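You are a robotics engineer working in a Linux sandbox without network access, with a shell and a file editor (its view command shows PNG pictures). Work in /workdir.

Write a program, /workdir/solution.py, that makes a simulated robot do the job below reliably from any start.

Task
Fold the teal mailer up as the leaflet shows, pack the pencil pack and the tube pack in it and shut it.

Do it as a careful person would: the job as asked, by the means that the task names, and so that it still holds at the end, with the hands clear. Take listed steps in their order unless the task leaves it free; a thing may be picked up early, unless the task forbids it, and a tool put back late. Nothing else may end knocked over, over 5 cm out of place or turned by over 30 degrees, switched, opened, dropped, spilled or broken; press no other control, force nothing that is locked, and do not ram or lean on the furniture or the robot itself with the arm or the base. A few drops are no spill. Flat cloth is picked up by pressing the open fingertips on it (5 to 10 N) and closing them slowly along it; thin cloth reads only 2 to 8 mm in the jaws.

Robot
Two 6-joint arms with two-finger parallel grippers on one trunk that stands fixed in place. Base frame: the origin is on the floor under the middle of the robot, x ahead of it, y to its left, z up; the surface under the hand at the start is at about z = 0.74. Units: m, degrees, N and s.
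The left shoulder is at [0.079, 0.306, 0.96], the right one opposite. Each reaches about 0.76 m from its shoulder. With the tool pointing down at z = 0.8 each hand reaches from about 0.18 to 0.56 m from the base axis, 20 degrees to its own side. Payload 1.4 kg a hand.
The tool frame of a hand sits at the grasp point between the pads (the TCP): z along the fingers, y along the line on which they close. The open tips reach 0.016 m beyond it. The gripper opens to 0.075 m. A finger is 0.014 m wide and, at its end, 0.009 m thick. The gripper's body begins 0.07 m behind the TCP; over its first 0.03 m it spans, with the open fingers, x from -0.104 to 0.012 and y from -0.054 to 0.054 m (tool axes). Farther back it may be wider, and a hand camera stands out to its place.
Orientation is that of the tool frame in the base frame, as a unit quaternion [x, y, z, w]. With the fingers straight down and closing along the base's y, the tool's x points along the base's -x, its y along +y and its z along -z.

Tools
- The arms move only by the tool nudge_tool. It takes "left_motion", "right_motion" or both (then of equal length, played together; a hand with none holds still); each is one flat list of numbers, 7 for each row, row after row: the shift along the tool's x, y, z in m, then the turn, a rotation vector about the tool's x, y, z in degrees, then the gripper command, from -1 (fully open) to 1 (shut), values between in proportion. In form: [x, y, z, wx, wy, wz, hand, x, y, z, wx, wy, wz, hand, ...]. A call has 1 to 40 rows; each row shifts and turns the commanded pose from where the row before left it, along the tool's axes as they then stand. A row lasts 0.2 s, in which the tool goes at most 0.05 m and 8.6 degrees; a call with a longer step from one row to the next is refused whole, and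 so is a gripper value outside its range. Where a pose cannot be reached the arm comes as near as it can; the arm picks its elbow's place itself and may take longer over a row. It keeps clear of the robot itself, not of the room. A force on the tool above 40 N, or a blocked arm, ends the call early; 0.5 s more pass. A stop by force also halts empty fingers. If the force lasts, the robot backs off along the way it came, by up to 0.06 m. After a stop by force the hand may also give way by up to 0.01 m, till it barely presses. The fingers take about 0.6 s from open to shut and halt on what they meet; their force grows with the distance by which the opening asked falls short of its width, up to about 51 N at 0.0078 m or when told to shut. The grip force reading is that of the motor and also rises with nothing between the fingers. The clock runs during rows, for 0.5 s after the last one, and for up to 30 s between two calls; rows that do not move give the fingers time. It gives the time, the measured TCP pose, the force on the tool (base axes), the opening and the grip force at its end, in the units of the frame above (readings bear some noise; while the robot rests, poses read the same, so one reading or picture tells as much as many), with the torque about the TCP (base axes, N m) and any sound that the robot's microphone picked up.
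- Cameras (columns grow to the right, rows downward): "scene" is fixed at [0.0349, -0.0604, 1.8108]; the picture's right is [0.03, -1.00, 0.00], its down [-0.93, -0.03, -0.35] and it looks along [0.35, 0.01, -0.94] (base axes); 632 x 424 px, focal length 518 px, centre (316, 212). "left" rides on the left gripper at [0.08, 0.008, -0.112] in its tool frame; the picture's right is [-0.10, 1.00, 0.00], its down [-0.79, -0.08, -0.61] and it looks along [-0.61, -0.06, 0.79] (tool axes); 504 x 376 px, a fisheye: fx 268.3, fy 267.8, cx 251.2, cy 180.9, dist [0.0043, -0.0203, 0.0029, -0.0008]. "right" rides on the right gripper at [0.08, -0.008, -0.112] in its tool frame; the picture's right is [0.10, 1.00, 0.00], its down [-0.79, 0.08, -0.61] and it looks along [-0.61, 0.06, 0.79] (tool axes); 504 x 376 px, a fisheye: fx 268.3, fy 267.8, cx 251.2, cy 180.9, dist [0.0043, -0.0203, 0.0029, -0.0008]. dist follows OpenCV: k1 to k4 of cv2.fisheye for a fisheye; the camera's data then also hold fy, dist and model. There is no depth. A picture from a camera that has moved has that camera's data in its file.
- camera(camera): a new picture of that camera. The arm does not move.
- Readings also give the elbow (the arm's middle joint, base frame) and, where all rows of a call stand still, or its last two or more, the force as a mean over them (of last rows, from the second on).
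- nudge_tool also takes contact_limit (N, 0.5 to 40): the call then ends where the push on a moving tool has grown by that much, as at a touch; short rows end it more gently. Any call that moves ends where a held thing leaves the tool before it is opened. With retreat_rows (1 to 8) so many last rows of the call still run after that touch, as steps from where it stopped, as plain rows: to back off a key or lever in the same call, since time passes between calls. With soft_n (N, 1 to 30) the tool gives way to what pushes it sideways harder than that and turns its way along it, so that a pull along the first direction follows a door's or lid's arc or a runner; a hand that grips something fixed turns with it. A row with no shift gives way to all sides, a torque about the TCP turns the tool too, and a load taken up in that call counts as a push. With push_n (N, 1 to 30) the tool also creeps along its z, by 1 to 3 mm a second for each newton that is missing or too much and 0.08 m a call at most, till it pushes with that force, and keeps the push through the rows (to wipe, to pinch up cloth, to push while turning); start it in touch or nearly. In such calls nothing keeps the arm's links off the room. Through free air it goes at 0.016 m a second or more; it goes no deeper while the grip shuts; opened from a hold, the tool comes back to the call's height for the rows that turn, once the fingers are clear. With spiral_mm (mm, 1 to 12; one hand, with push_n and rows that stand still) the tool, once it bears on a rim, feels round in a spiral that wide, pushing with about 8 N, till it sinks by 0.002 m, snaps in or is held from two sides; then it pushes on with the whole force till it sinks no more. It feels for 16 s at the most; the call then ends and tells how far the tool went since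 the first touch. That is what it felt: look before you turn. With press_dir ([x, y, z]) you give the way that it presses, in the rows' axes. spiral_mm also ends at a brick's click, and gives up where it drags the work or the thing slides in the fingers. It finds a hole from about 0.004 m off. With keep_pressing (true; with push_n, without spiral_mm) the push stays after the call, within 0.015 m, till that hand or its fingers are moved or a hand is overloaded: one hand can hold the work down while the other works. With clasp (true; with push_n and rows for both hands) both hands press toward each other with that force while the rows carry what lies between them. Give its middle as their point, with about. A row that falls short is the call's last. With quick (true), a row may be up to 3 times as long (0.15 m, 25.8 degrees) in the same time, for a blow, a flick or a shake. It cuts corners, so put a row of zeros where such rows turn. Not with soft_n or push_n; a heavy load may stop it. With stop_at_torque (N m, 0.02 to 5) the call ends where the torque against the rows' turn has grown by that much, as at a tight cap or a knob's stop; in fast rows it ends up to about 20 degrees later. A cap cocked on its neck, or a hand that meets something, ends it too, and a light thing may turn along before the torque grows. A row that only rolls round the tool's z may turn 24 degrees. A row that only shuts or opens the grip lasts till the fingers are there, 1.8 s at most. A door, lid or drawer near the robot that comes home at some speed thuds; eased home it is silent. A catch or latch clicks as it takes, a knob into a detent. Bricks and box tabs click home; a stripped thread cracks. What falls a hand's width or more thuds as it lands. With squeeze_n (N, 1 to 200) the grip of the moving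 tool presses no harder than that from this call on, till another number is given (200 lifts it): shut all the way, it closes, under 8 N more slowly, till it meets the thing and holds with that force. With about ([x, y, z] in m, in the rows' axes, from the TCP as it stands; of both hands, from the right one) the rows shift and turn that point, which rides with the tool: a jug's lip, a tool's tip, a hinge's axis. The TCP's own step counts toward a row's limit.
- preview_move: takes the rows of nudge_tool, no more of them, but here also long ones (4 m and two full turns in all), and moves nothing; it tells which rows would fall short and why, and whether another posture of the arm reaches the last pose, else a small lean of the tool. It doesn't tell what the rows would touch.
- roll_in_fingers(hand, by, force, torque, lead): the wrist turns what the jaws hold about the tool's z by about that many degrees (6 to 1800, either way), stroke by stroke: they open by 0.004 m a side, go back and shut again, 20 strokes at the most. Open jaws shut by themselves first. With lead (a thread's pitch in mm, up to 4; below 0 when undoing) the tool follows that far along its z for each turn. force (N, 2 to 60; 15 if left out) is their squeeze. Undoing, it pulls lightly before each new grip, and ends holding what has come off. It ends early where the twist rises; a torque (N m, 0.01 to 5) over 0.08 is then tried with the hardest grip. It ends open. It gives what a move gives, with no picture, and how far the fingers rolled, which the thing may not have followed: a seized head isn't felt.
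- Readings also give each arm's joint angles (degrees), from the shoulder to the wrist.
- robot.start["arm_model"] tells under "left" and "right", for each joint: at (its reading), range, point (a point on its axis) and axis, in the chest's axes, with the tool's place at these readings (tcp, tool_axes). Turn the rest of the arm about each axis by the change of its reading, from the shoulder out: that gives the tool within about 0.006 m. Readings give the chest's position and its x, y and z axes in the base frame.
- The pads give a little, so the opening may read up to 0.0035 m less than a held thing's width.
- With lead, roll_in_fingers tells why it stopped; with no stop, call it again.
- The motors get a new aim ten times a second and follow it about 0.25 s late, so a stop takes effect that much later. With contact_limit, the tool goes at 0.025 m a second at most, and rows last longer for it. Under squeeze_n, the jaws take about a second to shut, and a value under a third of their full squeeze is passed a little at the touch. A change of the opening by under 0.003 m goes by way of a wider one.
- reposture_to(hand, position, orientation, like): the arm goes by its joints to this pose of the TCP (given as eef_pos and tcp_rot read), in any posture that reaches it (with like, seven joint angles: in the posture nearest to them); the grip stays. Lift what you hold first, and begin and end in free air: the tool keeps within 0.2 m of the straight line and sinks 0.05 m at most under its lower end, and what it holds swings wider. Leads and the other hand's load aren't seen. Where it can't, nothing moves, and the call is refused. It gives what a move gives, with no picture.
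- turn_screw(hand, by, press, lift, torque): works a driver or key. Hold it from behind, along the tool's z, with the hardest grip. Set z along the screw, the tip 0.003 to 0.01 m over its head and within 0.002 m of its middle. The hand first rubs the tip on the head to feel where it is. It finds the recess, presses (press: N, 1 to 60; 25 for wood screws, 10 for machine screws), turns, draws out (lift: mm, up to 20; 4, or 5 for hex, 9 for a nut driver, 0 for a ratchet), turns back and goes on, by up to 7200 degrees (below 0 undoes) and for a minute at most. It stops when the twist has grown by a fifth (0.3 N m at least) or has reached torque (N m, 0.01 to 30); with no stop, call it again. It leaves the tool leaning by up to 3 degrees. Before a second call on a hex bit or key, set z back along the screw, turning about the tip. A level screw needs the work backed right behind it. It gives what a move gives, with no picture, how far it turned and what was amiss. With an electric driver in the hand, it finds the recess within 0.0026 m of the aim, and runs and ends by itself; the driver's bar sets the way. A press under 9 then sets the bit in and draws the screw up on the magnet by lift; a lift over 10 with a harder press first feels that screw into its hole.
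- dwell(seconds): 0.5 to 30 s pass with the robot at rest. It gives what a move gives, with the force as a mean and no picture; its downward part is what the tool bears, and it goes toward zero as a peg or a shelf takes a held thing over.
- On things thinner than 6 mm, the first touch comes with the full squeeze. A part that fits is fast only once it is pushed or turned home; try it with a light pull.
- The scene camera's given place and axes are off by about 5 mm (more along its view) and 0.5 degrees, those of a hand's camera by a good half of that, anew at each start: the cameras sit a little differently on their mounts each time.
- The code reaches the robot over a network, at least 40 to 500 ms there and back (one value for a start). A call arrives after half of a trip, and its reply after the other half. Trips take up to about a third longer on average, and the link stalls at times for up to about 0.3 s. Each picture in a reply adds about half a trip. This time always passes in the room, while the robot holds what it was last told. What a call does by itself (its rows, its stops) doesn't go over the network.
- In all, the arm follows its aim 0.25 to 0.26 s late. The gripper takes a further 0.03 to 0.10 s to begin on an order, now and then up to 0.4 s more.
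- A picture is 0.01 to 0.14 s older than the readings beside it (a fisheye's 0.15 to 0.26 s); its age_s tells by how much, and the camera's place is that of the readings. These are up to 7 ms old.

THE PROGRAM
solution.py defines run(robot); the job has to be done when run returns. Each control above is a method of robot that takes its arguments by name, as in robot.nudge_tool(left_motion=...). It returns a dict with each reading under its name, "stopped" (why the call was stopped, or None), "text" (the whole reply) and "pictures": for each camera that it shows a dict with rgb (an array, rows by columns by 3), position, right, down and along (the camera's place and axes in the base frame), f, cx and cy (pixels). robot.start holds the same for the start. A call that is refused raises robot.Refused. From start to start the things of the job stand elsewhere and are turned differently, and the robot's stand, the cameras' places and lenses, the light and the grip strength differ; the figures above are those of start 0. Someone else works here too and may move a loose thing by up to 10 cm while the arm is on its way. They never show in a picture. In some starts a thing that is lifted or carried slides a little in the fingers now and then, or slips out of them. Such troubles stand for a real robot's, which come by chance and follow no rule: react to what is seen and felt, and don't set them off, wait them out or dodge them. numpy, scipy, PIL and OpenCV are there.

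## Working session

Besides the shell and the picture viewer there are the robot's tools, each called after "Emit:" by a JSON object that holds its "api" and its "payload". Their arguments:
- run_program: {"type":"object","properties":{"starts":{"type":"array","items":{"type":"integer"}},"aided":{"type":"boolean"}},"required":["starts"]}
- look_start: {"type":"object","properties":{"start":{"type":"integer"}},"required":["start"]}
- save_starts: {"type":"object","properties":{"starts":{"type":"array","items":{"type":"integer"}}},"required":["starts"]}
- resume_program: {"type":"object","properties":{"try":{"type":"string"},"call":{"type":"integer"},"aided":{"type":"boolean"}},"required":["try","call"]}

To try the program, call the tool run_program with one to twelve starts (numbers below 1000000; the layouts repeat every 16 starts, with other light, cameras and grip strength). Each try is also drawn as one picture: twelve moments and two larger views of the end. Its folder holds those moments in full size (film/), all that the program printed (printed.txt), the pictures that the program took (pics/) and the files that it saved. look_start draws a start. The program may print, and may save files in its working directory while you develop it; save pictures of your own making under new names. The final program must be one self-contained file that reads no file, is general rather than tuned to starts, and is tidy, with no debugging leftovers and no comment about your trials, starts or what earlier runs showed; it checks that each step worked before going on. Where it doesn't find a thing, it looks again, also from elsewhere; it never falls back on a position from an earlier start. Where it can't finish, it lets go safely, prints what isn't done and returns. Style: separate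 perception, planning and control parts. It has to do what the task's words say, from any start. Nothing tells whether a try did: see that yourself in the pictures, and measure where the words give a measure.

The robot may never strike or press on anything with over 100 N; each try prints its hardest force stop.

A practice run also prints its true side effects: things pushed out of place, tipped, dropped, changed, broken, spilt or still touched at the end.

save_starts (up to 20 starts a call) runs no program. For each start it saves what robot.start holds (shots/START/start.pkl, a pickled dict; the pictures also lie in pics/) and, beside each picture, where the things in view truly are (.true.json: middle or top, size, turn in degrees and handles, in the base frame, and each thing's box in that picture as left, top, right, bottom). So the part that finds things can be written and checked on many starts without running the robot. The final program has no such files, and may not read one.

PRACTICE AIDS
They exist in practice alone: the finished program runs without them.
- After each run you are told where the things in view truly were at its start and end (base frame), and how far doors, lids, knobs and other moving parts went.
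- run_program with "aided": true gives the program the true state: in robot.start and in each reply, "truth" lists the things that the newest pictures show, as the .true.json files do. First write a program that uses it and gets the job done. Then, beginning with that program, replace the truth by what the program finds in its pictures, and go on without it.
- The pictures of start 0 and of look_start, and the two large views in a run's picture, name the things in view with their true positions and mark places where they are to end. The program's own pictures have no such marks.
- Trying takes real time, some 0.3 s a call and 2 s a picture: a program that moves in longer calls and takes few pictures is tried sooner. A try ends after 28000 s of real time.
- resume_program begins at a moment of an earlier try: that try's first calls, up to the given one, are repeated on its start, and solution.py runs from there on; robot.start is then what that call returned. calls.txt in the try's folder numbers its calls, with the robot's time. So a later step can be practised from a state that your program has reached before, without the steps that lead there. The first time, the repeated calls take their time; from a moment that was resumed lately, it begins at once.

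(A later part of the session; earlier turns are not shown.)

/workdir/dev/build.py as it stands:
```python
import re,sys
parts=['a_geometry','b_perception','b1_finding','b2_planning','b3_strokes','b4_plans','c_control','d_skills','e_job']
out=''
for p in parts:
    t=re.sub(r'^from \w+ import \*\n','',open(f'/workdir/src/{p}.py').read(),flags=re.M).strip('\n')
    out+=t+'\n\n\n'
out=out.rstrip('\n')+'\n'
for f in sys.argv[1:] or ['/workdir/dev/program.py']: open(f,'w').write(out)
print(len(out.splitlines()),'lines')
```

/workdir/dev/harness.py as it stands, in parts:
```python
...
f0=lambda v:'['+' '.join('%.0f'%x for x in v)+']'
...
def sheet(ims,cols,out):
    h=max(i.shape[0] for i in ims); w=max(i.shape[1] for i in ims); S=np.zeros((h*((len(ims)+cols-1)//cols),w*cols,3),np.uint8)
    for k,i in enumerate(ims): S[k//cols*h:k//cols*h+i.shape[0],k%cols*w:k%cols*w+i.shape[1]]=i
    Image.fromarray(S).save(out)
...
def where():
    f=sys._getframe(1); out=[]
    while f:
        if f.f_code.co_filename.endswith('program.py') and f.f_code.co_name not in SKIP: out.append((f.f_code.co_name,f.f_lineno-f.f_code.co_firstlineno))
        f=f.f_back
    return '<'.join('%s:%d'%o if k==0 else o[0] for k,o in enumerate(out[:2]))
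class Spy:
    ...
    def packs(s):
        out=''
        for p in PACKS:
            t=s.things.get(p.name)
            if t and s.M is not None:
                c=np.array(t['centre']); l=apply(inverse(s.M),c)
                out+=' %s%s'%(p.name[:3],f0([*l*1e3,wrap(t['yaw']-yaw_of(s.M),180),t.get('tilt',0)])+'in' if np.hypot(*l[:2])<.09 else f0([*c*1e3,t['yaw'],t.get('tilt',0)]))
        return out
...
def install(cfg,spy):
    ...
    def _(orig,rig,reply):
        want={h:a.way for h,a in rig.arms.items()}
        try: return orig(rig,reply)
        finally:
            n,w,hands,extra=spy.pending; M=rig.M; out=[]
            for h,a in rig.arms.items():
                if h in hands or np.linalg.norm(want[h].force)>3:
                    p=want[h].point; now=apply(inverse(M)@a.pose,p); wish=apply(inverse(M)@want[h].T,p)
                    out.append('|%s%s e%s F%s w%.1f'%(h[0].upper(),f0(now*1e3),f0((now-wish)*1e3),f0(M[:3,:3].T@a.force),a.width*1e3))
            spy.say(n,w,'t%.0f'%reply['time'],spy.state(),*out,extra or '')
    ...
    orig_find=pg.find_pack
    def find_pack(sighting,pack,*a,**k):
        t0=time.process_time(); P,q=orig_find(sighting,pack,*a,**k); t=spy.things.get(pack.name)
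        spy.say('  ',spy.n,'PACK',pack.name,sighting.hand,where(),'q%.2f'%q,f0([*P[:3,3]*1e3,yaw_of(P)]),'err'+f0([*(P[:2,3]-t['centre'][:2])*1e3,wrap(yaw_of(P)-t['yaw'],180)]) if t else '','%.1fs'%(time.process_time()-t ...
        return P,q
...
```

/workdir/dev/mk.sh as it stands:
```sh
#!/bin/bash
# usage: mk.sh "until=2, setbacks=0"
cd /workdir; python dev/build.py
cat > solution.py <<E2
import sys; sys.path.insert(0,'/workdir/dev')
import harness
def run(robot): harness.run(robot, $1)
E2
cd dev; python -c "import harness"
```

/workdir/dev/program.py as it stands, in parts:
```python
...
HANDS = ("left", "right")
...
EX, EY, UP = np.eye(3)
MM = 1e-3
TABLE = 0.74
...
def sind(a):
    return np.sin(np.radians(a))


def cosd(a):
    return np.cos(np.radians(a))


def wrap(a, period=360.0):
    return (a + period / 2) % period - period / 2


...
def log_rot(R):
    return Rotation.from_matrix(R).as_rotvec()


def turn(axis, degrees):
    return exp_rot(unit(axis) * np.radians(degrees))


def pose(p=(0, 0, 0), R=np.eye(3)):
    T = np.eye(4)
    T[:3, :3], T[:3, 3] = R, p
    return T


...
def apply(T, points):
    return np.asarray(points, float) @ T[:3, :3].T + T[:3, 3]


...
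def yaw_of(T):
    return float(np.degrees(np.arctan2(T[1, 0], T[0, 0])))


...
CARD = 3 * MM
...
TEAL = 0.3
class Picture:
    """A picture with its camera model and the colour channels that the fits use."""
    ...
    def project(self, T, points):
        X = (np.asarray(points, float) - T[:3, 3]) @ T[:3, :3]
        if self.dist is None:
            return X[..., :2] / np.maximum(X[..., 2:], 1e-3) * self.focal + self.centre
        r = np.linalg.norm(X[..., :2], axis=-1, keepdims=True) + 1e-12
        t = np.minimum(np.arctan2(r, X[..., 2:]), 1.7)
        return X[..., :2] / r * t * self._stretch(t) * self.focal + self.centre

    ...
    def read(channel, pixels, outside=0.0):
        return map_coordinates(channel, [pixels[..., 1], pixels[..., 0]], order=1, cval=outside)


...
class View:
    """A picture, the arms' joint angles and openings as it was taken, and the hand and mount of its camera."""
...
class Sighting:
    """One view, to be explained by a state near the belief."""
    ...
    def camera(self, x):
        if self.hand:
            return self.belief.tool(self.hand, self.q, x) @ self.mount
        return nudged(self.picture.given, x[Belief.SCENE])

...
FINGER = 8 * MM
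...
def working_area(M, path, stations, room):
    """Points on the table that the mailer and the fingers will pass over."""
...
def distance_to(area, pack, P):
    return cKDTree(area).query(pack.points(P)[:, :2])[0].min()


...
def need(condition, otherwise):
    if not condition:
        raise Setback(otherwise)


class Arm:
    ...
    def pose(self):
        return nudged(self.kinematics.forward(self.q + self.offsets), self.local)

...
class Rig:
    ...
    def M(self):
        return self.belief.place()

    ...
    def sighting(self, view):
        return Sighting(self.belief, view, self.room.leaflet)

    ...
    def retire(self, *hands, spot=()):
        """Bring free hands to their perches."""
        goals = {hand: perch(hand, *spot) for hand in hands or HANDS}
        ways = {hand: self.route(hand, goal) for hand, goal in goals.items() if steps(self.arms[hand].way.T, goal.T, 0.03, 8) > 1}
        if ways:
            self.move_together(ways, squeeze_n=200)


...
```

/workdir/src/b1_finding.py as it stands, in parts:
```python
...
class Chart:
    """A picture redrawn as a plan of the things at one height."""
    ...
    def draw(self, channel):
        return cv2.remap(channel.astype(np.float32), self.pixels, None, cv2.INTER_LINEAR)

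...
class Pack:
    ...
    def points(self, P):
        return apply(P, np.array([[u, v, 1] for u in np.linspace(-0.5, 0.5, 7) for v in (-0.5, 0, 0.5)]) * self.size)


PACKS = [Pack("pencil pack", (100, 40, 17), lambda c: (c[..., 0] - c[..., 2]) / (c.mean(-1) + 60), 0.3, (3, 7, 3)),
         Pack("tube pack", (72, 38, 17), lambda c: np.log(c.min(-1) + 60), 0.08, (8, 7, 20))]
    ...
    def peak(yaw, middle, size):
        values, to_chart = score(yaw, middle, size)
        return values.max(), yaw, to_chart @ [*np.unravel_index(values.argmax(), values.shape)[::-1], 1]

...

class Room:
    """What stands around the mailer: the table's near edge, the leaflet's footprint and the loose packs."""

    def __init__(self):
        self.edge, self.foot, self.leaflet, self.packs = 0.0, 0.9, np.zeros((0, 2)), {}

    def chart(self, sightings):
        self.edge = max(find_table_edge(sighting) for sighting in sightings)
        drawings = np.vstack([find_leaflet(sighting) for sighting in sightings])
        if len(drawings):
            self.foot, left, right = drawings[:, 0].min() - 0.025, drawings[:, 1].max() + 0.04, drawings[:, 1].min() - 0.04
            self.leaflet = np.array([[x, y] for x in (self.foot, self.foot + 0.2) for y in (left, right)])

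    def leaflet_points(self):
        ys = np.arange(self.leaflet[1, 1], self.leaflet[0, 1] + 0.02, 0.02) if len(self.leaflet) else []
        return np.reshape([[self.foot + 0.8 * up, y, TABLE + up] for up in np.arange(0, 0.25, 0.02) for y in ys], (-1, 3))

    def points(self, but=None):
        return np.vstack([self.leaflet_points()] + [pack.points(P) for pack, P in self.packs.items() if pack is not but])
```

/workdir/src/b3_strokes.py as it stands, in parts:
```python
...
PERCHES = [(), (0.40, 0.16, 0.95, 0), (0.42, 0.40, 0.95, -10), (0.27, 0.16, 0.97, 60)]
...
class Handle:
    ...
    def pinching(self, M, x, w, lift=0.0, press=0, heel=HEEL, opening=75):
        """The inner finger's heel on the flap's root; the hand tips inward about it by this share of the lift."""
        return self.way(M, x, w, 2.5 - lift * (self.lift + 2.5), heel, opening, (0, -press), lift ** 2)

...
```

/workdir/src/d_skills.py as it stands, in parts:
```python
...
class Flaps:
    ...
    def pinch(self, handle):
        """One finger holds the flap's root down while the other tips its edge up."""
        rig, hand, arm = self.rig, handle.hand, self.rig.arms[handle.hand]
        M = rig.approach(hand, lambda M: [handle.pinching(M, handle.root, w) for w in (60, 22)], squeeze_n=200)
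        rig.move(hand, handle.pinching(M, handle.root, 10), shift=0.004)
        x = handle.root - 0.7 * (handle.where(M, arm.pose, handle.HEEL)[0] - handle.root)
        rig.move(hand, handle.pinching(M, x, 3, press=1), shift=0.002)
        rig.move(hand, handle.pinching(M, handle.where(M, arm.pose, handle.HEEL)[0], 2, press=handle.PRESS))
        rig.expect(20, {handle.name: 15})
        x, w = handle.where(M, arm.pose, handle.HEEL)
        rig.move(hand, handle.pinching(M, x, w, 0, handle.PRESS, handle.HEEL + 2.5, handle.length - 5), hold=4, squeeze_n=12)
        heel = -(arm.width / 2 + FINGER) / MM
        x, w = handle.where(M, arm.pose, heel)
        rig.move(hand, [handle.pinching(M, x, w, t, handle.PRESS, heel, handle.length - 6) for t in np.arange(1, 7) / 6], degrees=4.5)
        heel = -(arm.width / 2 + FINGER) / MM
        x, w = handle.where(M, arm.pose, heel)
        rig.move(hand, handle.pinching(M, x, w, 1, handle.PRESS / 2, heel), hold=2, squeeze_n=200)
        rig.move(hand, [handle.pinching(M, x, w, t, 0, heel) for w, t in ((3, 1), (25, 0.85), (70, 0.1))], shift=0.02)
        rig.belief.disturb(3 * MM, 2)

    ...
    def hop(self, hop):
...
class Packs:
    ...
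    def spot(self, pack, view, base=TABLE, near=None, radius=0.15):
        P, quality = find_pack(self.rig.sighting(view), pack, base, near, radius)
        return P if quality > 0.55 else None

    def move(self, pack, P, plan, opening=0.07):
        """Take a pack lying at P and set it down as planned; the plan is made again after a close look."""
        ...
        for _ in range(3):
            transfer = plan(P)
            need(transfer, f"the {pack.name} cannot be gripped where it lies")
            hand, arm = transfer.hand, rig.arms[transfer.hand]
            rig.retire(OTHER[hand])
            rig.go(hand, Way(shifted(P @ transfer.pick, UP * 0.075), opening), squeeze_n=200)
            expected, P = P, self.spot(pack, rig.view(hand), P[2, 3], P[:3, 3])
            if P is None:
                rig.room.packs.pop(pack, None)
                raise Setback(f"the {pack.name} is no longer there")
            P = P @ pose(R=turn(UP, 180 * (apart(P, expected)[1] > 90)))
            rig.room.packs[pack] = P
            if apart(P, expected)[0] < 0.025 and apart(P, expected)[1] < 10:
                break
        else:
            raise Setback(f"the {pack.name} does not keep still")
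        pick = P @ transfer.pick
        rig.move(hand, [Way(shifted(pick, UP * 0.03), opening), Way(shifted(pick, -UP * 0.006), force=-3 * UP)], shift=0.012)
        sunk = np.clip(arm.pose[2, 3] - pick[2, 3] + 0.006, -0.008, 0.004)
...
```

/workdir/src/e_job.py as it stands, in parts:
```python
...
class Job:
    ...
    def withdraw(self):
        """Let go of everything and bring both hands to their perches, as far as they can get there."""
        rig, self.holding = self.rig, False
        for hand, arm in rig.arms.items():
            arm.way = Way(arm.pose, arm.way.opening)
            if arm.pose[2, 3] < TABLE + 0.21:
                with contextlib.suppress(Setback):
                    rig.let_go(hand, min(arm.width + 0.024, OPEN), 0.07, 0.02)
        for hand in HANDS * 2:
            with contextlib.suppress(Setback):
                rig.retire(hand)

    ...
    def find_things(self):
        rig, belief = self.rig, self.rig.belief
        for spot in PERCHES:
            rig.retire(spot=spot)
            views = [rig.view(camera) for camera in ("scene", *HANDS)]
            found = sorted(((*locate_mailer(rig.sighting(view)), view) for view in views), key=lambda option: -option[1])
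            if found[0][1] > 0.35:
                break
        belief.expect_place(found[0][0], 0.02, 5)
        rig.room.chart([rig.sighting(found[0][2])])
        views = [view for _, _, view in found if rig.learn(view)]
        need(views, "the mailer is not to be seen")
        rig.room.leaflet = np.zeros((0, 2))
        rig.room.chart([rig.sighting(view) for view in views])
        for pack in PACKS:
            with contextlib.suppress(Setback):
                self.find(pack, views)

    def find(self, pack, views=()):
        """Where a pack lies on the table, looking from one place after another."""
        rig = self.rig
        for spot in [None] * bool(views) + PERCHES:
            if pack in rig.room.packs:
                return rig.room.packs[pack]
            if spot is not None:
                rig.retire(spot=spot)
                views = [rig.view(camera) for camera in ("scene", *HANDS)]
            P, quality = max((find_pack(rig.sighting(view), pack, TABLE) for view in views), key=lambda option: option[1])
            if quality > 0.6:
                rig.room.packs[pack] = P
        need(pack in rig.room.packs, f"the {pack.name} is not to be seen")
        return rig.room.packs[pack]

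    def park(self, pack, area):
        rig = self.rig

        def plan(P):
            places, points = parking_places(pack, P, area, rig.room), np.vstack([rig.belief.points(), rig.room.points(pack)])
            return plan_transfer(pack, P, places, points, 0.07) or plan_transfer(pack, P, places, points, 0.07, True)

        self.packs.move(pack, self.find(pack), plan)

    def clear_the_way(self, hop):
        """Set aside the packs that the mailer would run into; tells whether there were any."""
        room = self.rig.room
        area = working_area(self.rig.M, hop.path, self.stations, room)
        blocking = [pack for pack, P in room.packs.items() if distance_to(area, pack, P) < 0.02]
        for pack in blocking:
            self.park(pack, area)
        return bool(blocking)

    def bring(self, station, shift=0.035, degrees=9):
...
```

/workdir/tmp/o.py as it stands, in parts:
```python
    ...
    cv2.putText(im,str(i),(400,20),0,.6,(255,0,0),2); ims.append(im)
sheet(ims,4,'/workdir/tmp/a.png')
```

```bash
cd /workdir; python - <<'EOF'
p='src/b1_finding.py'; s=open(p).read()
a=s.index('def find_pack('); b=s.index('class Room:')
s=s[:a]+'''def pack_scores(chart, pack, yaw):
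    """For the cells of the chart turned by yaw, how clear the four sides of a pack centred there are, and their places."""
    look = pack.likeness(chart.draw(chart.picture.rgb)).astype(np.float32)
    teal = chart.draw(chart.picture.teal) > TEAL
    if chart.height < TABLE + pack.size[2] + CARD / 2 and (chart.seen & ~teal).any():
        look[cv2.dilate(teal.astype(np.uint8), np.ones((3, 3))) > 0] = np.median(look[chart.seen & ~teal])
    layers = np.dstack([look, chart.seen.astype(np.float32)])
    span = np.arange(-int(0.062 / chart.step), int(0.062 / chart.step) + 1) * chart.step
    size = int(np.hypot(*look.shape))
    for yaw in yaws:
        spin = np.array([[cosd(yaw), sind(yaw)], [-sind(yaw), cosd(yaw)]])
        to_chart = np.column_stack([spin, np.array(look.shape[::-1]) / 2 - spin @ [size // 2, size // 2]])
        turned = cv2.warpAffine(layers, to_chart, (size, size), flags=cv2.INTER_LINEAR | cv2.WARP_INVERSE_MAP)
        sides = []
        for axis, sense in ((0, 1), (0, -1), (1, 1), (1, -1)):
            out = sense * span - pack.size[axis] / 2
            across = -out * np.exp(-0.5 * (out / (1.4 * min(chart.step, 2.5 * MM))) ** 2)
            across, along = across / across.clip(0).sum(), abs(span) < pack.size[1 - axis] / 2 - 2 * MM
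            fall, seen = (cv2.sepFilter2D(turned[..., k], -1, *(along / along.sum(), kernel)[::1 - 2 * axis])
                          for k, kernel in enumerate((across, abs(across))))
            sides.append(np.tanh(fall / pack.contrast) * (seen > 0.95 * abs(across).sum()))
        values = np.mean(sides, 0) * 0.6 + np.min(sides, 0) * 0.4
        cell = to_chart @ [*np.unravel_index(values.argmax(), values.shape)[::-1], 1]
        yield float(values.max()), yaw, chart.origin + cell[::-1] * chart.step


def find_pack(sighting, pack, base, near=None, radius=0.16, but=()):
    """The pose of a pack lying at the height base, from the four sides of its top, and how clear they are."""
    top = base + pack.size[2]
    chart = Chart(sighting, top, 3.5 * MM, *(((0.46, 0), (0.32, 0.62)) if near is None else (near[:2], (radius, radius))))
    for spot in but:
        chart.seen &= np.linalg.norm(chart.points[..., :2] - spot[:2], axis=2) > 0.03
    _, yaw, middle = max(pack_peaks(chart, pack, range(0, 180, 9)), key=lambda peak: peak[0])
    peaks = list(pack_peaks(Chart(sighting, top, 1.5 * MM, middle, (0.07, 0.07)), pack, range(yaw - 8, yaw + 9)))
    quality = max(peak[0] for peak in peaks)
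    weights = [max(peak[0] - 0.95 * quality, 0) + 1e-12 for peak in peaks]
    yaw, middle = (np.average([peak[k] for peak in peaks], 0, weights) for k in (1, 2))
    return pose([*middle, base], turn(UP, yaw)), quality


'''.replace('def pack_scores(chart, pack, yaw):','def pack_peaks(chart, pack, yaws):').replace("For the cells of the chart turned by yaw, how clear the four sides of a pack centred there are, and their places.","For each yaw, the place on the chart where the four sides of a pack are clearest, and how clear they are.")+s[b:]
open(p,'w').write(s)
EOF
cat dev/t_find.py; cat > dev/t_pack.py <<'EOF'
import sys,glob; sys.path.insert(0,'/workdir/dev')
from harness import *
import json
def load(f):
    d=pickle.load(open(f,'rb')); return d,Sighting(d['belief'],View(Picture(d['data']),d['arms'],d['hand'],d['mount']),d['leaflet'])
if __name__=='__main__':
  for f in sys.argv[1:]:
    d,s=load(f)
    for p in PACKS:
        t0=time.time(); P,q=find_pack(s,p,TABLE); t=d['things'][p.name]
        print(f[-30:],p.name,'q%.2f'%q,f0([*(P[:2,3]-t['centre'][:2])*1e3,wrap(yaw_of(P)-t['yaw'],180)]),'%.1f'%(time.time()-t0))
EOF
python dev/build.py; python dev/t_pack.py runs/071*/views/00[2346].pkl
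```

```text
import sys,pickle,json,time; sys.path.insert(0,'/workdir/dev')
from viz import *
from b1_finding import *
for k in map(int,sys.argv[1:]):
    s=pickle.load(open(f'/workdir/shots/{k}/start.pkl','rb')); T={t['name']:t for t in json.load(open(f'/workdir/shots/{k}/pics/000_scene.true.json'))['things']}
    b=Belief(); V=View(Picture(s['pictures']['scene']),arms_of(s)); t0=time.time()
    M,q=locate_mailer(Sighting(b,V)); t1=time.time(); b.expect_place(M,.01,4); f=track(b,V,(),np.random.default_rng(0)); b.x,b.P=f.x,f.P; t2=time.time()
    room=Room(); room.chart([Sighting(b,V)]); t=T['teal mailer']; M=b.place(); S=Sighting(b,V,room.leaflet)
    out='%d q%.2f e[%.0f %.0f %.1f] sh%.2f ag%.2f foot %.2f y %s edge %.2f'%(k,q,*(M[:2,3]-t['centre'][:2])*1e3,wrap(yaw_of(M)-t['yaw']),f.share,f.agreement,room.foot,room.leaflet[:2,1].round(2),room.edge)
    for p in PACKS:
        X,q=find_pack(S,p,TABLE); t=T.get(p.name)
        out+=' | %s q%.2f'%(p.name[:3],q)+(' e[%.0f %.0f %.0f]'%(*(X[:2,3]-t['centre'][:2])*1e3,wrap(yaw_of(X)-t['yaw'],180)) if t else ' hidden')
    print(out,'t %.1f %.1f %.1f'%(t1-t0,t2-t1,time.time()-t2),flush=True)
2202 lines
runs/071_start11/views/002.pkl pencil pack q0.87 [-8 -11 0] 2.1
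runs/071_start11/views/002.pkl tube pack q1.00 [1 -8 4] 1.9
runs/071_start11/views/003.pkl pencil pack q0.23 [-32 -23 -87] 1.7
runs/071_start11/views/003.pkl tube pack q0.77 [-407 518 73] 1.8
runs/071_start11/views/004.pkl pencil pack q0.09 [-387 -341 44] 1.6
runs/071_start11/views/004.pkl tube pack q0.58 [102 240 -55] 1.6
runs/071_start11/views/006.pkl pencil pack q0.96 [-8 -1 -1] 1.5
runs/071_start11/views/006.pkl tube pack q0.42 [89 811 59] 1.6
runs/071_start3/views/002.pkl pencil pack q0.10 [308 -361 -6] 1.7
runs/071_start3/views/002.pkl tube pack q1.00 [-0 5 0] 2.0
runs/071_start3/views/003.pkl pencil pack q0.84 [13 -4 -2] 2.0
runs/071_start3/views/003.pkl tube pack q0.45 [-301 287 24] 2.0
runs/071_start3/views/004.pkl pencil pack q0.42 [-15 -20 -3] 1.8
runs/071_start3/views/004.pkl tube pack q1.00 [-13 -0 -0] 2.1
runs/071_start3/views/006.pkl pencil pack q0.95 [-6 3 0] 1.3
runs/071_start3/views/006.pkl tube pack q0.40 [-287 756 -74] 1.4
```

```bash
cd /workdir; python - <<'EOF'
import sys; sys.path.insert(0,'dev')
from t_pack import *
ims=[]
for f in ['runs/071_start11/views/003.pkl','runs/071_start3/views/004.pkl','runs/071_start3/views/006.pkl','runs/071_start3/views/002.pkl']:
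    d,s=load(f); im=s.picture.rgb.copy()
    for p in PACKS:
        P,q=find_pack(s,p,TABLE); c=s.picture.project(s.camera(s.belief.x),apply(P,np.array([[-.5,-.5,1],[.5,-.5,1],[.5,.5,1],[-.5,.5,1]])*p.size))
        cv2.polylines(im,[c.astype(np.int32)],True,(255,0,255),1); cv2.putText(im,'%.2f'%q,tuple(c[0].astype(int)),0,.4,(255,0,0))
    ims.append(im)
sheet(ims,2,'tmp/a.png')
EOF
```

```text
(no output)
```

View /workdir/tmp/a.png

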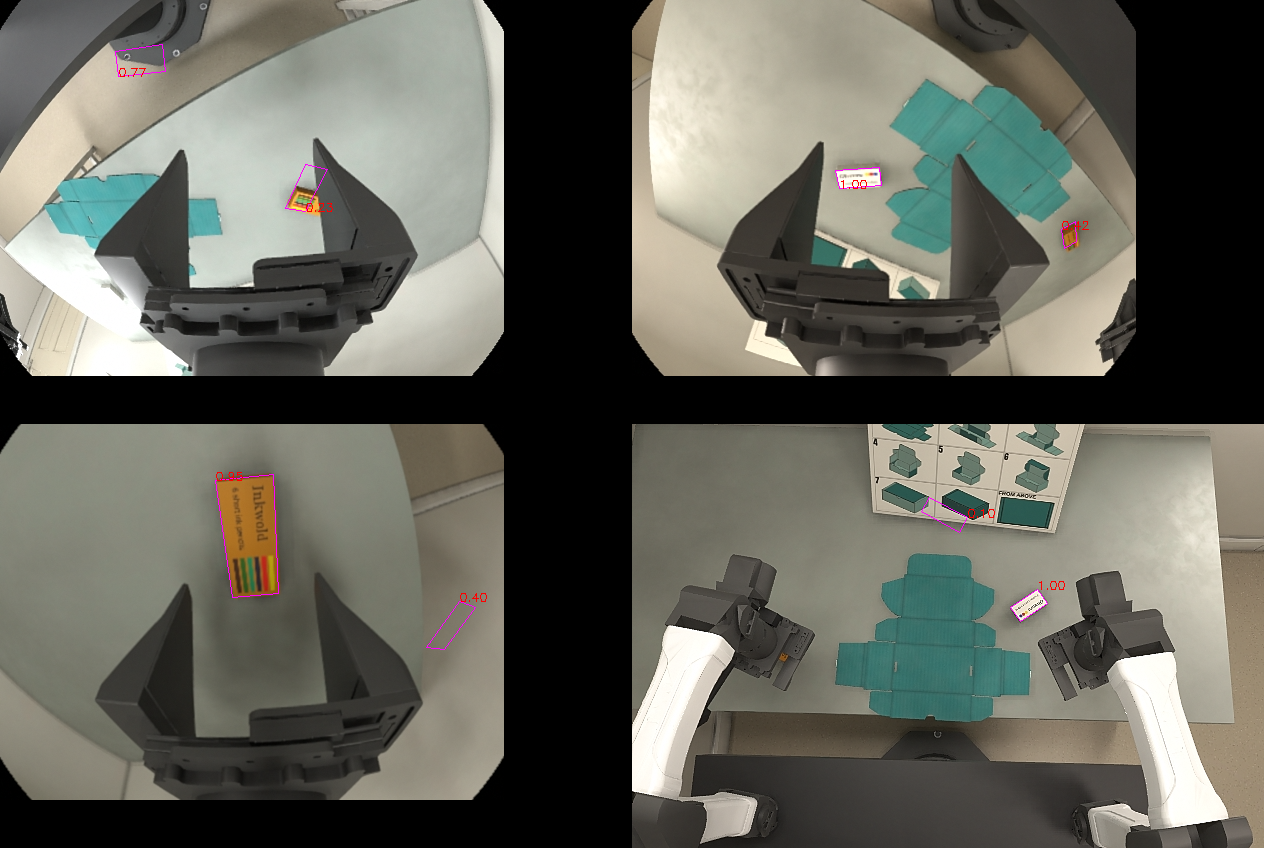

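```bash
cd /workdir; python - <<'EOF'
def sub(p,*pairs):
    s=open(p).read()
    for a,b in zip(pairs[::2],pairs[1::2]):
        assert s.count(a)==1,(p,a,s.count(a)); s=s.replace(a,b)
    open(p,'w').write(s)
open('dev/ed.py','w').write('''def sub(p,*pairs):
    p='/workdir/'+p; s=open(p).read()
    for a,b in zip(pairs[::2],pairs[1::2]):
        assert s.count(a)==1,(p,a,s.count(a)); s=s.replace(a,b)
    open(p,'w').write(s)
def cut(p,a,b,new):
    p='/workdir/'+p; s=open(p).read(); assert s.count(a)==1,(a,s.count(a)); i=s.index(a); j=s.index(b,i+1) if b else len(s)
    open(p,'w').write(s[:i]+new+s[j:])
''')
sub('src/b1_finding.py','def find_pack(sighting, pack, base, near=None, radius=0.16, but=()):','def find_pack(sighting, pack, room, base=TABLE, near=None, radius=0.16):',
'''    for spot in but:
        chart.seen &= np.linalg.norm(chart.points[..., :2] - spot[:2], axis=2) > 0.03
''','''    chart.seen &= chart.points[..., 0] > room.edge - 0.015
    for spot in room.empty.get(pack, []) * (near is None):
        chart.seen &= np.linalg.norm(chart.points[..., :2] - spot[:2], axis=2) > 0.03
''','range(yaw - 8, yaw + 9)','np.arange(yaw - 9, yaw + 10, 1.5)',
'''self.leaflet, self.packs = 0.0, 0.9, np.zeros((0, 2)), {}
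''','''self.leaflet = 0.0, 0.9, np.zeros((0, 2))
        self.packs, self.empty = {}, {}
''')
import sys; sys.path.insert(0,'dev'); from ed import *
cut('src/e_job.py','    def find(self, pack','    def park(','''    def find(self, pack, views=()):
        """Where a pack lies on the table, looking from one place after another till it is seen clearly."""
        rig = self.rig

        def more_views():
            yield from views
            for spot in PERCHES[bool(views):]:
                rig.retire(spot=spot)
                yield from (rig.view(camera) for camera in ("scene", *HANDS))

        if pack not in rig.room.packs:
            best, quality = None, 0.5
            for view in more_views():
                best, quality = max((best, quality), find_pack(rig.sighting(view), pack, rig.room), key=lambda option: option[1])
                if quality > 0.8:
                    break
            need(best is not None, f"the {pack.name} is not to be seen")
            rig.room.packs[pack] = best
        return rig.room.packs[pack]

''')
sub('src/e_job.py','''        blocking = [pack for pack, P in room.packs.items() if distance_to(area, pack, P) < 0.02]
        for pack in blocking:
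            self.park(pack, area)
        return bool(blocking)
''','''        for pack in PACKS:
            if distance_to(area, pack, self.find(pack)) < 0.02:
                self.park(pack, area)
''','''run into; tells whether there were any."""
        room = self.rig.room
        area = working_area(self.rig.M, hop.path, self.stations, room)''','''run into."""
        area = working_area(self.rig.M, hop.path, self.stations, self.rig.room)''',
'''            with contextlib.suppress(Setback):
                self.find(pack, views)''','''            self.find(pack, views)''')
sub('src/d_skills.py','find_pack(self.rig.sighting(view), pack, base, near, radius)','find_pack(self.rig.sighting(view), pack, self.rig.room, base, near, radius)',
'''                rig.room.packs.pop(pack, None)
''','''                rig.room.packs.pop(pack, None)
                rig.room.empty.setdefault(pack, []).append(expected[:3, 3])
''',
'''        rig.move(hand, [handle.pinching(M, x, w, t, handle.PRESS, heel, handle.length - 6) for t in np.arange(1, 7) / 6], degrees=4.5)
''','''        rig.move(hand, handle.pinching(M, x, w, 0.15, handle.PRESS, heel, handle.length - 6), degrees=0.7)
        heel = -(arm.width / 2 + FINGER) / MM
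        x, w = handle.where(M, arm.pose, heel)
        rig.move(hand, [handle.pinching(M, x, w, t, handle.PRESS, heel, handle.length - 6) for t in np.arange(2, 7) / 6], degrees=4.5)
''')
sub('src/b3_strokes.py','2.5 - lift * (self.lift + 2.5)','3.5 - lift * (self.lift + 3.5)')
sub('dev/harness.py',"out.append('|%s%s e%s F%s w%.1f'%(h[0].upper(),f0(now*1e3),f0((now-wish)*1e3),","out.append('|%s%s e%s r%s F%s w%.1f'%(h[0].upper(),f0(now*1e3),f0((now-wish)*1e3),f0(np.degrees(M[:3,:3].T@log_rot(a.pose[:3,:3]@want[h].T[:3,:3].T))),")
EOF
dev/mk.sh "until=3,setbacks=1"
```

```text
2210 lines
```

Emit:
{"api": "run_program", "payload": {"starts": [11,3], "aided": true}}

```text
start 11: the program ran to its end; ended at 141 s after 56 calls; force stops 0; side effects: none; picture: runs/072_start11/film.png
truly, at the start (base frame, m): teal mailer middle [0.42, -0.096, 0.741], turned -115.0 degrees; pencil pack middle [0.562, 0.269, 0.748], turned -137.0 degrees; teal mailer inside top [0.424, -0.098, 0.743], turned -115.0 degrees; tube pack middle [0.618, -0.369, 0.748], turned 166.0 degrees; teal mailer right inner wall middle [0.343, -0.26, 0.741], turned to -0.0 degrees (shut 90.0, open 0.0); teal mailer right wall top middle [0.356, -0.232, 0.741], turned to -0.0 degrees (shut 90.0, open 0.0); teal mailer right outer wall middle [0.37, -0.202, 0.741], turned to -0.0 degrees (shut 90.0, open 0.0); teal mailer right back ear middle [0.446, -0.227, 0.741], turned to 0.0 degrees (shut 90.0, open 0.0); teal mailer right front ear middle [0.303, -0.159, 0.741], turned to -0.0 degrees (shut 90.0, open 0.0); teal mailer right lid wing middle [0.523, -0.253, 0.741], turned to 0.0 degrees (shut 90.0, open 0.0)
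truly, at the end (base frame, m): teal mailer middle [0.384, -0.149, 0.742], turned -173.0 degrees; pencil pack middle [0.421, 0.356, 0.748], turned 179.0 degrees; teal mailer inside top [0.384, -0.153, 0.743], turned -173.0 degrees; tube pack middle [0.618, -0.369, 0.748], turned 166.0 degrees; teal mailer front wall middle [0.376, -0.077, 0.762], turned to 44.2 degrees (shut 90.0, open 0.0); teal mailer right front ear middle [0.269, -0.09, 0.761], turned to 0.0 degrees (shut 90.0, open 0.0); teal mailer right outer wall middle [0.267, -0.162, 0.741], turned to -0.5 degrees (shut 90.0, open 0.0); teal mailer left front ear middle [0.482, -0.066, 0.761], turned to 0.4 degrees (shut 90.0, open 0.0); teal mailer right wall top middle [0.235, -0.166, 0.741], turned to -0.0 degrees (shut 90.0, open 0.0); teal mailer back wall middle [0.393, -0.229, 0.742], turned to -0.0 degrees (shut 90.0, open 0.0); teal mailer left outer wall middle [0.501, -0.135, 0.742], turned to 0.0 degrees (shut 90.0, open 0.0); teal mailer right inner wall middle [0.204, -0.169, 0.741], turned to -0.0 degrees (shut 90.0, open 0.0); teal mailer right back ear middle [0.286, -0.239, 0.742], turned to 0.0 degrees (shut 90.0, open 0.0); teal mailer left wall top middle [0.533, -0.131, 0.742], turned to -0.0 degrees (shut 90.0, open 0.0); teal mailer left back ear middle [0.5, -0.215, 0.742], turned to 0.1 degrees (shut 90.0, open 0.0); teal mailer left inner wall middle [0.564, -0.128, 0.742], turned to -0.0 degrees (shut 90.0, open 0.0)
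truly, parts that move: teal mailer right inner wall turns from 90 (shut) to 0 (open) degrees: -0 at the start, -0 to -0 on the way, -0 at the end; teal mailer right wall top turns from 90 (shut) to 0 (open) degrees: -0 at the start, -0 to -0 on the way, -0 at the end; teal mailer right outer wall turns from 90 (shut) to 0 (open) degrees: -0 at the start, -0.5 to 0.1 on the way, -0.5 at the end; teal mailer right back ear turns from 90 (shut) to 0 (open) degrees: 0 at the start, 0 to 0 on the way, 0 at the end; teal mailer right front ear turns from 90 (shut) to 0 (open) degrees: -0 at the start, -0 to -0 on the way, 0 at the end; teal mailer right lid wing turns from 90 (shut) to 0 (open) degrees: 0 at the start, 0 to 0 on the way, 0 at the end; teal mailer front wall turns from 90 (shut) to 0 (open) degrees: 0 at the start, 0 to 83.7 on the way, 44.2 at the end; teal mailer back wall turns from 90 (shut) to 0 (open) degrees: -0 at the start, -0 to 0.3 on the way, -0 at the end
call 27 clamp:8<hop [420 -96 -115] front=2 pen[421 356 748 179 0] tub[618 -369 748 166 0]
Setback while trying to stand the front wall: the front flap lies too low to be clamped
call 56 check_clamp:1<clamp [384 -149 -173] front=44 pen[421 356 748 179 0] tub[618 -369 748 166 0]
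SETBACK the front flap is not in the jaws
END 0@0 1@4 n 56 t141 wall297 [384 -149 -173] front=44 pen[421 356 748 179 0] tub[618 -369 748 166 0]

start 3: the program ran to its end; ended at 188 s after 67 calls; force stops 0; side effects: none; picture: runs/072_start3/film.png
truly, at the start (base frame, m): teal mailer middle [0.352, -0.003, 0.741], turned -92.0 degrees; pencil pack middle [0.392, 0.351, 0.748], turned 69.0 degrees; teal mailer inside top [0.356, -0.003, 0.743], turned -92.0 degrees; tube pack middle [0.495, -0.21, 0.748], turned 126.0 degrees; teal mailer left inner wall middle [0.357, 0.178, 0.741], turned to -0.0 degrees (shut 90.0, open 0.0); teal mailer left wall top middle [0.357, 0.147, 0.741], turned to -0.0 degrees (shut 90.0, open 0.0); teal mailer left outer wall middle [0.356, 0.114, 0.741], turned to -0.0 degrees (shut 90.0, open 0.0); teal mailer left back ear middle [0.434, 0.102, 0.741], turned to 0.0 degrees (shut 90.0, open 0.0); teal mailer left front ear middle [0.276, 0.106, 0.741], turned to -0.0 degrees (shut 90.0, open 0.0); teal mailer left lid wing middle [0.515, 0.09, 0.741], turned to 0.0 degrees (shut 90.0, open 0.0); teal mailer back wall middle [0.433, -0.006, 0.741], turned to -0.0 degrees (shut 90.0, open 0.0); teal mailer front wall middle [0.272, -0.001, 0.741], turned to 0.0 degrees (shut 90.0, open 0.0); teal mailer lid middle [0.511, -0.008, 0.741], turned to -0.0 degrees (shut 90.0, open 0.0); teal mailer right inner wall middle [0.347, -0.184, 0.741], turned to -0.0 degrees (shut 90.0, open 0.0); teal mailer tuck flap middle [0.587, -0.01, 0.741], turned to -0.0 degrees (shut 90.0, open 0.0); teal mailer right back ear middle [0.428, -0.113, 0.741], turned to 0.0 degrees (shut 90.0, open 0.0)
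truly, at the end (base frame, m): teal mailer middle [0.376, -0.132, 0.742], turned -174.0 degrees; pencil pack middle [0.392, 0.351, 0.748], turned 69.0 degrees; teal mailer inside top [0.376, -0.136, 0.743], turned -174.0 degrees; tube pack middle [0.409, -0.462, 0.748], turned 180.0 degrees; teal mailer front wall middle [0.368, -0.061, 0.761], turned to 44.1 degrees (shut 90.0, open 0.0); teal mailer right front ear middle [0.261, -0.073, 0.761], turned to 0.2 degrees (shut 90.0, open 0.0); teal mailer right outer wall middle [0.259, -0.145, 0.742], turned to 0.3 degrees (shut 90.0, open 0.0); teal mailer left front ear middle [0.475, -0.05, 0.761], turned to 0.4 degrees (shut 90.0, open 0.0); teal mailer right wall top middle [0.227, -0.149, 0.742], turned to 0.9 degrees (shut 90.0, open 0.0); teal mailer right inner wall middle [0.197, -0.152, 0.752], turned to 20.3 degrees (shut 90.0, open 0.0); teal mailer back wall middle [0.384, -0.213, 0.742], turned to -0.0 degrees (shut 90.0, open 0.0); teal mailer left outer wall middle [0.492, -0.12, 0.742], turned to -0.0 degrees (shut 90.0, open 0.0); teal mailer right back ear middle [0.277, -0.223, 0.742], turned to 1.2 degrees (shut 90.0, open 0.0); teal mailer left wall top middle [0.525, -0.116, 0.741], turned to 0.0 degrees (shut 90.0, open 0.0); teal mailer left back ear middle [0.491, -0.199, 0.742], turned to 0.3 degrees (shut 90.0, open 0.0); teal mailer left inner wall middle [0.556, -0.113, 0.742], turned to 0.0 degrees (shut 90.0, open 0.0)
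truly, parts that move: teal mailer left inner wall turns from 90 (shut) to 0 (open) degrees: -0 at the start, -0 to -0 on the way, 0 at the end; teal mailer left wall top turns from 90 (shut) to 0 (open) degrees: -0 at the start, -0 to -0 on the way, 0 at the end; teal mailer left outer wall turns from 90 (shut) to 0 (open) degrees: -0 at the start, -0 to 0.4 on the way, -0 at the end; teal mailer left back ear turns from 90 (shut) to 0 (open) degrees: 0 at the start, 0 to 0.3 on the way, 0.3 at the end; teal mailer left front ear turns from 90 (shut) to 0 (open) degrees: -0 at the start, -0 to 0.4 on the way, 0.4 at the end; teal mailer left lid wing turns from 90 (shut) to 0 (open) degrees: 0 at the start, 0 to 0.8 on the way, 0.8 at the end; teal mailer back wall turns from 90 (shut) to 0 (open) degrees: -0 at the start, -0.1 to 3.1 on the way, -0 at the end; teal mailer front wall turns from 90 (shut) to 0 (open) degrees: 0 at the start, 0 to 82.9 on the way, 44.1 at the end
call 49 check_clamp:1<clamp [453 -73 -135] front=19 in+=20 pen[392 351 748 69 0] tub[409 -462 748 180 0]
Setback while trying to stand the front wall: the front flap is not in the jaws
call 67 check_clamp:1<clamp [376 -132 -174] front=44 in+=20 pen[392 351 748 69 0] tub[409 -462 748 180 0]
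SETBACK the front flap is not in the jaws
END 0@0 1@4 n 67 t188 wall388 [376 -132 -174] front=44 in+=20 pen[392 351 748 69 0] tub[409 -462 748 180 0]
```

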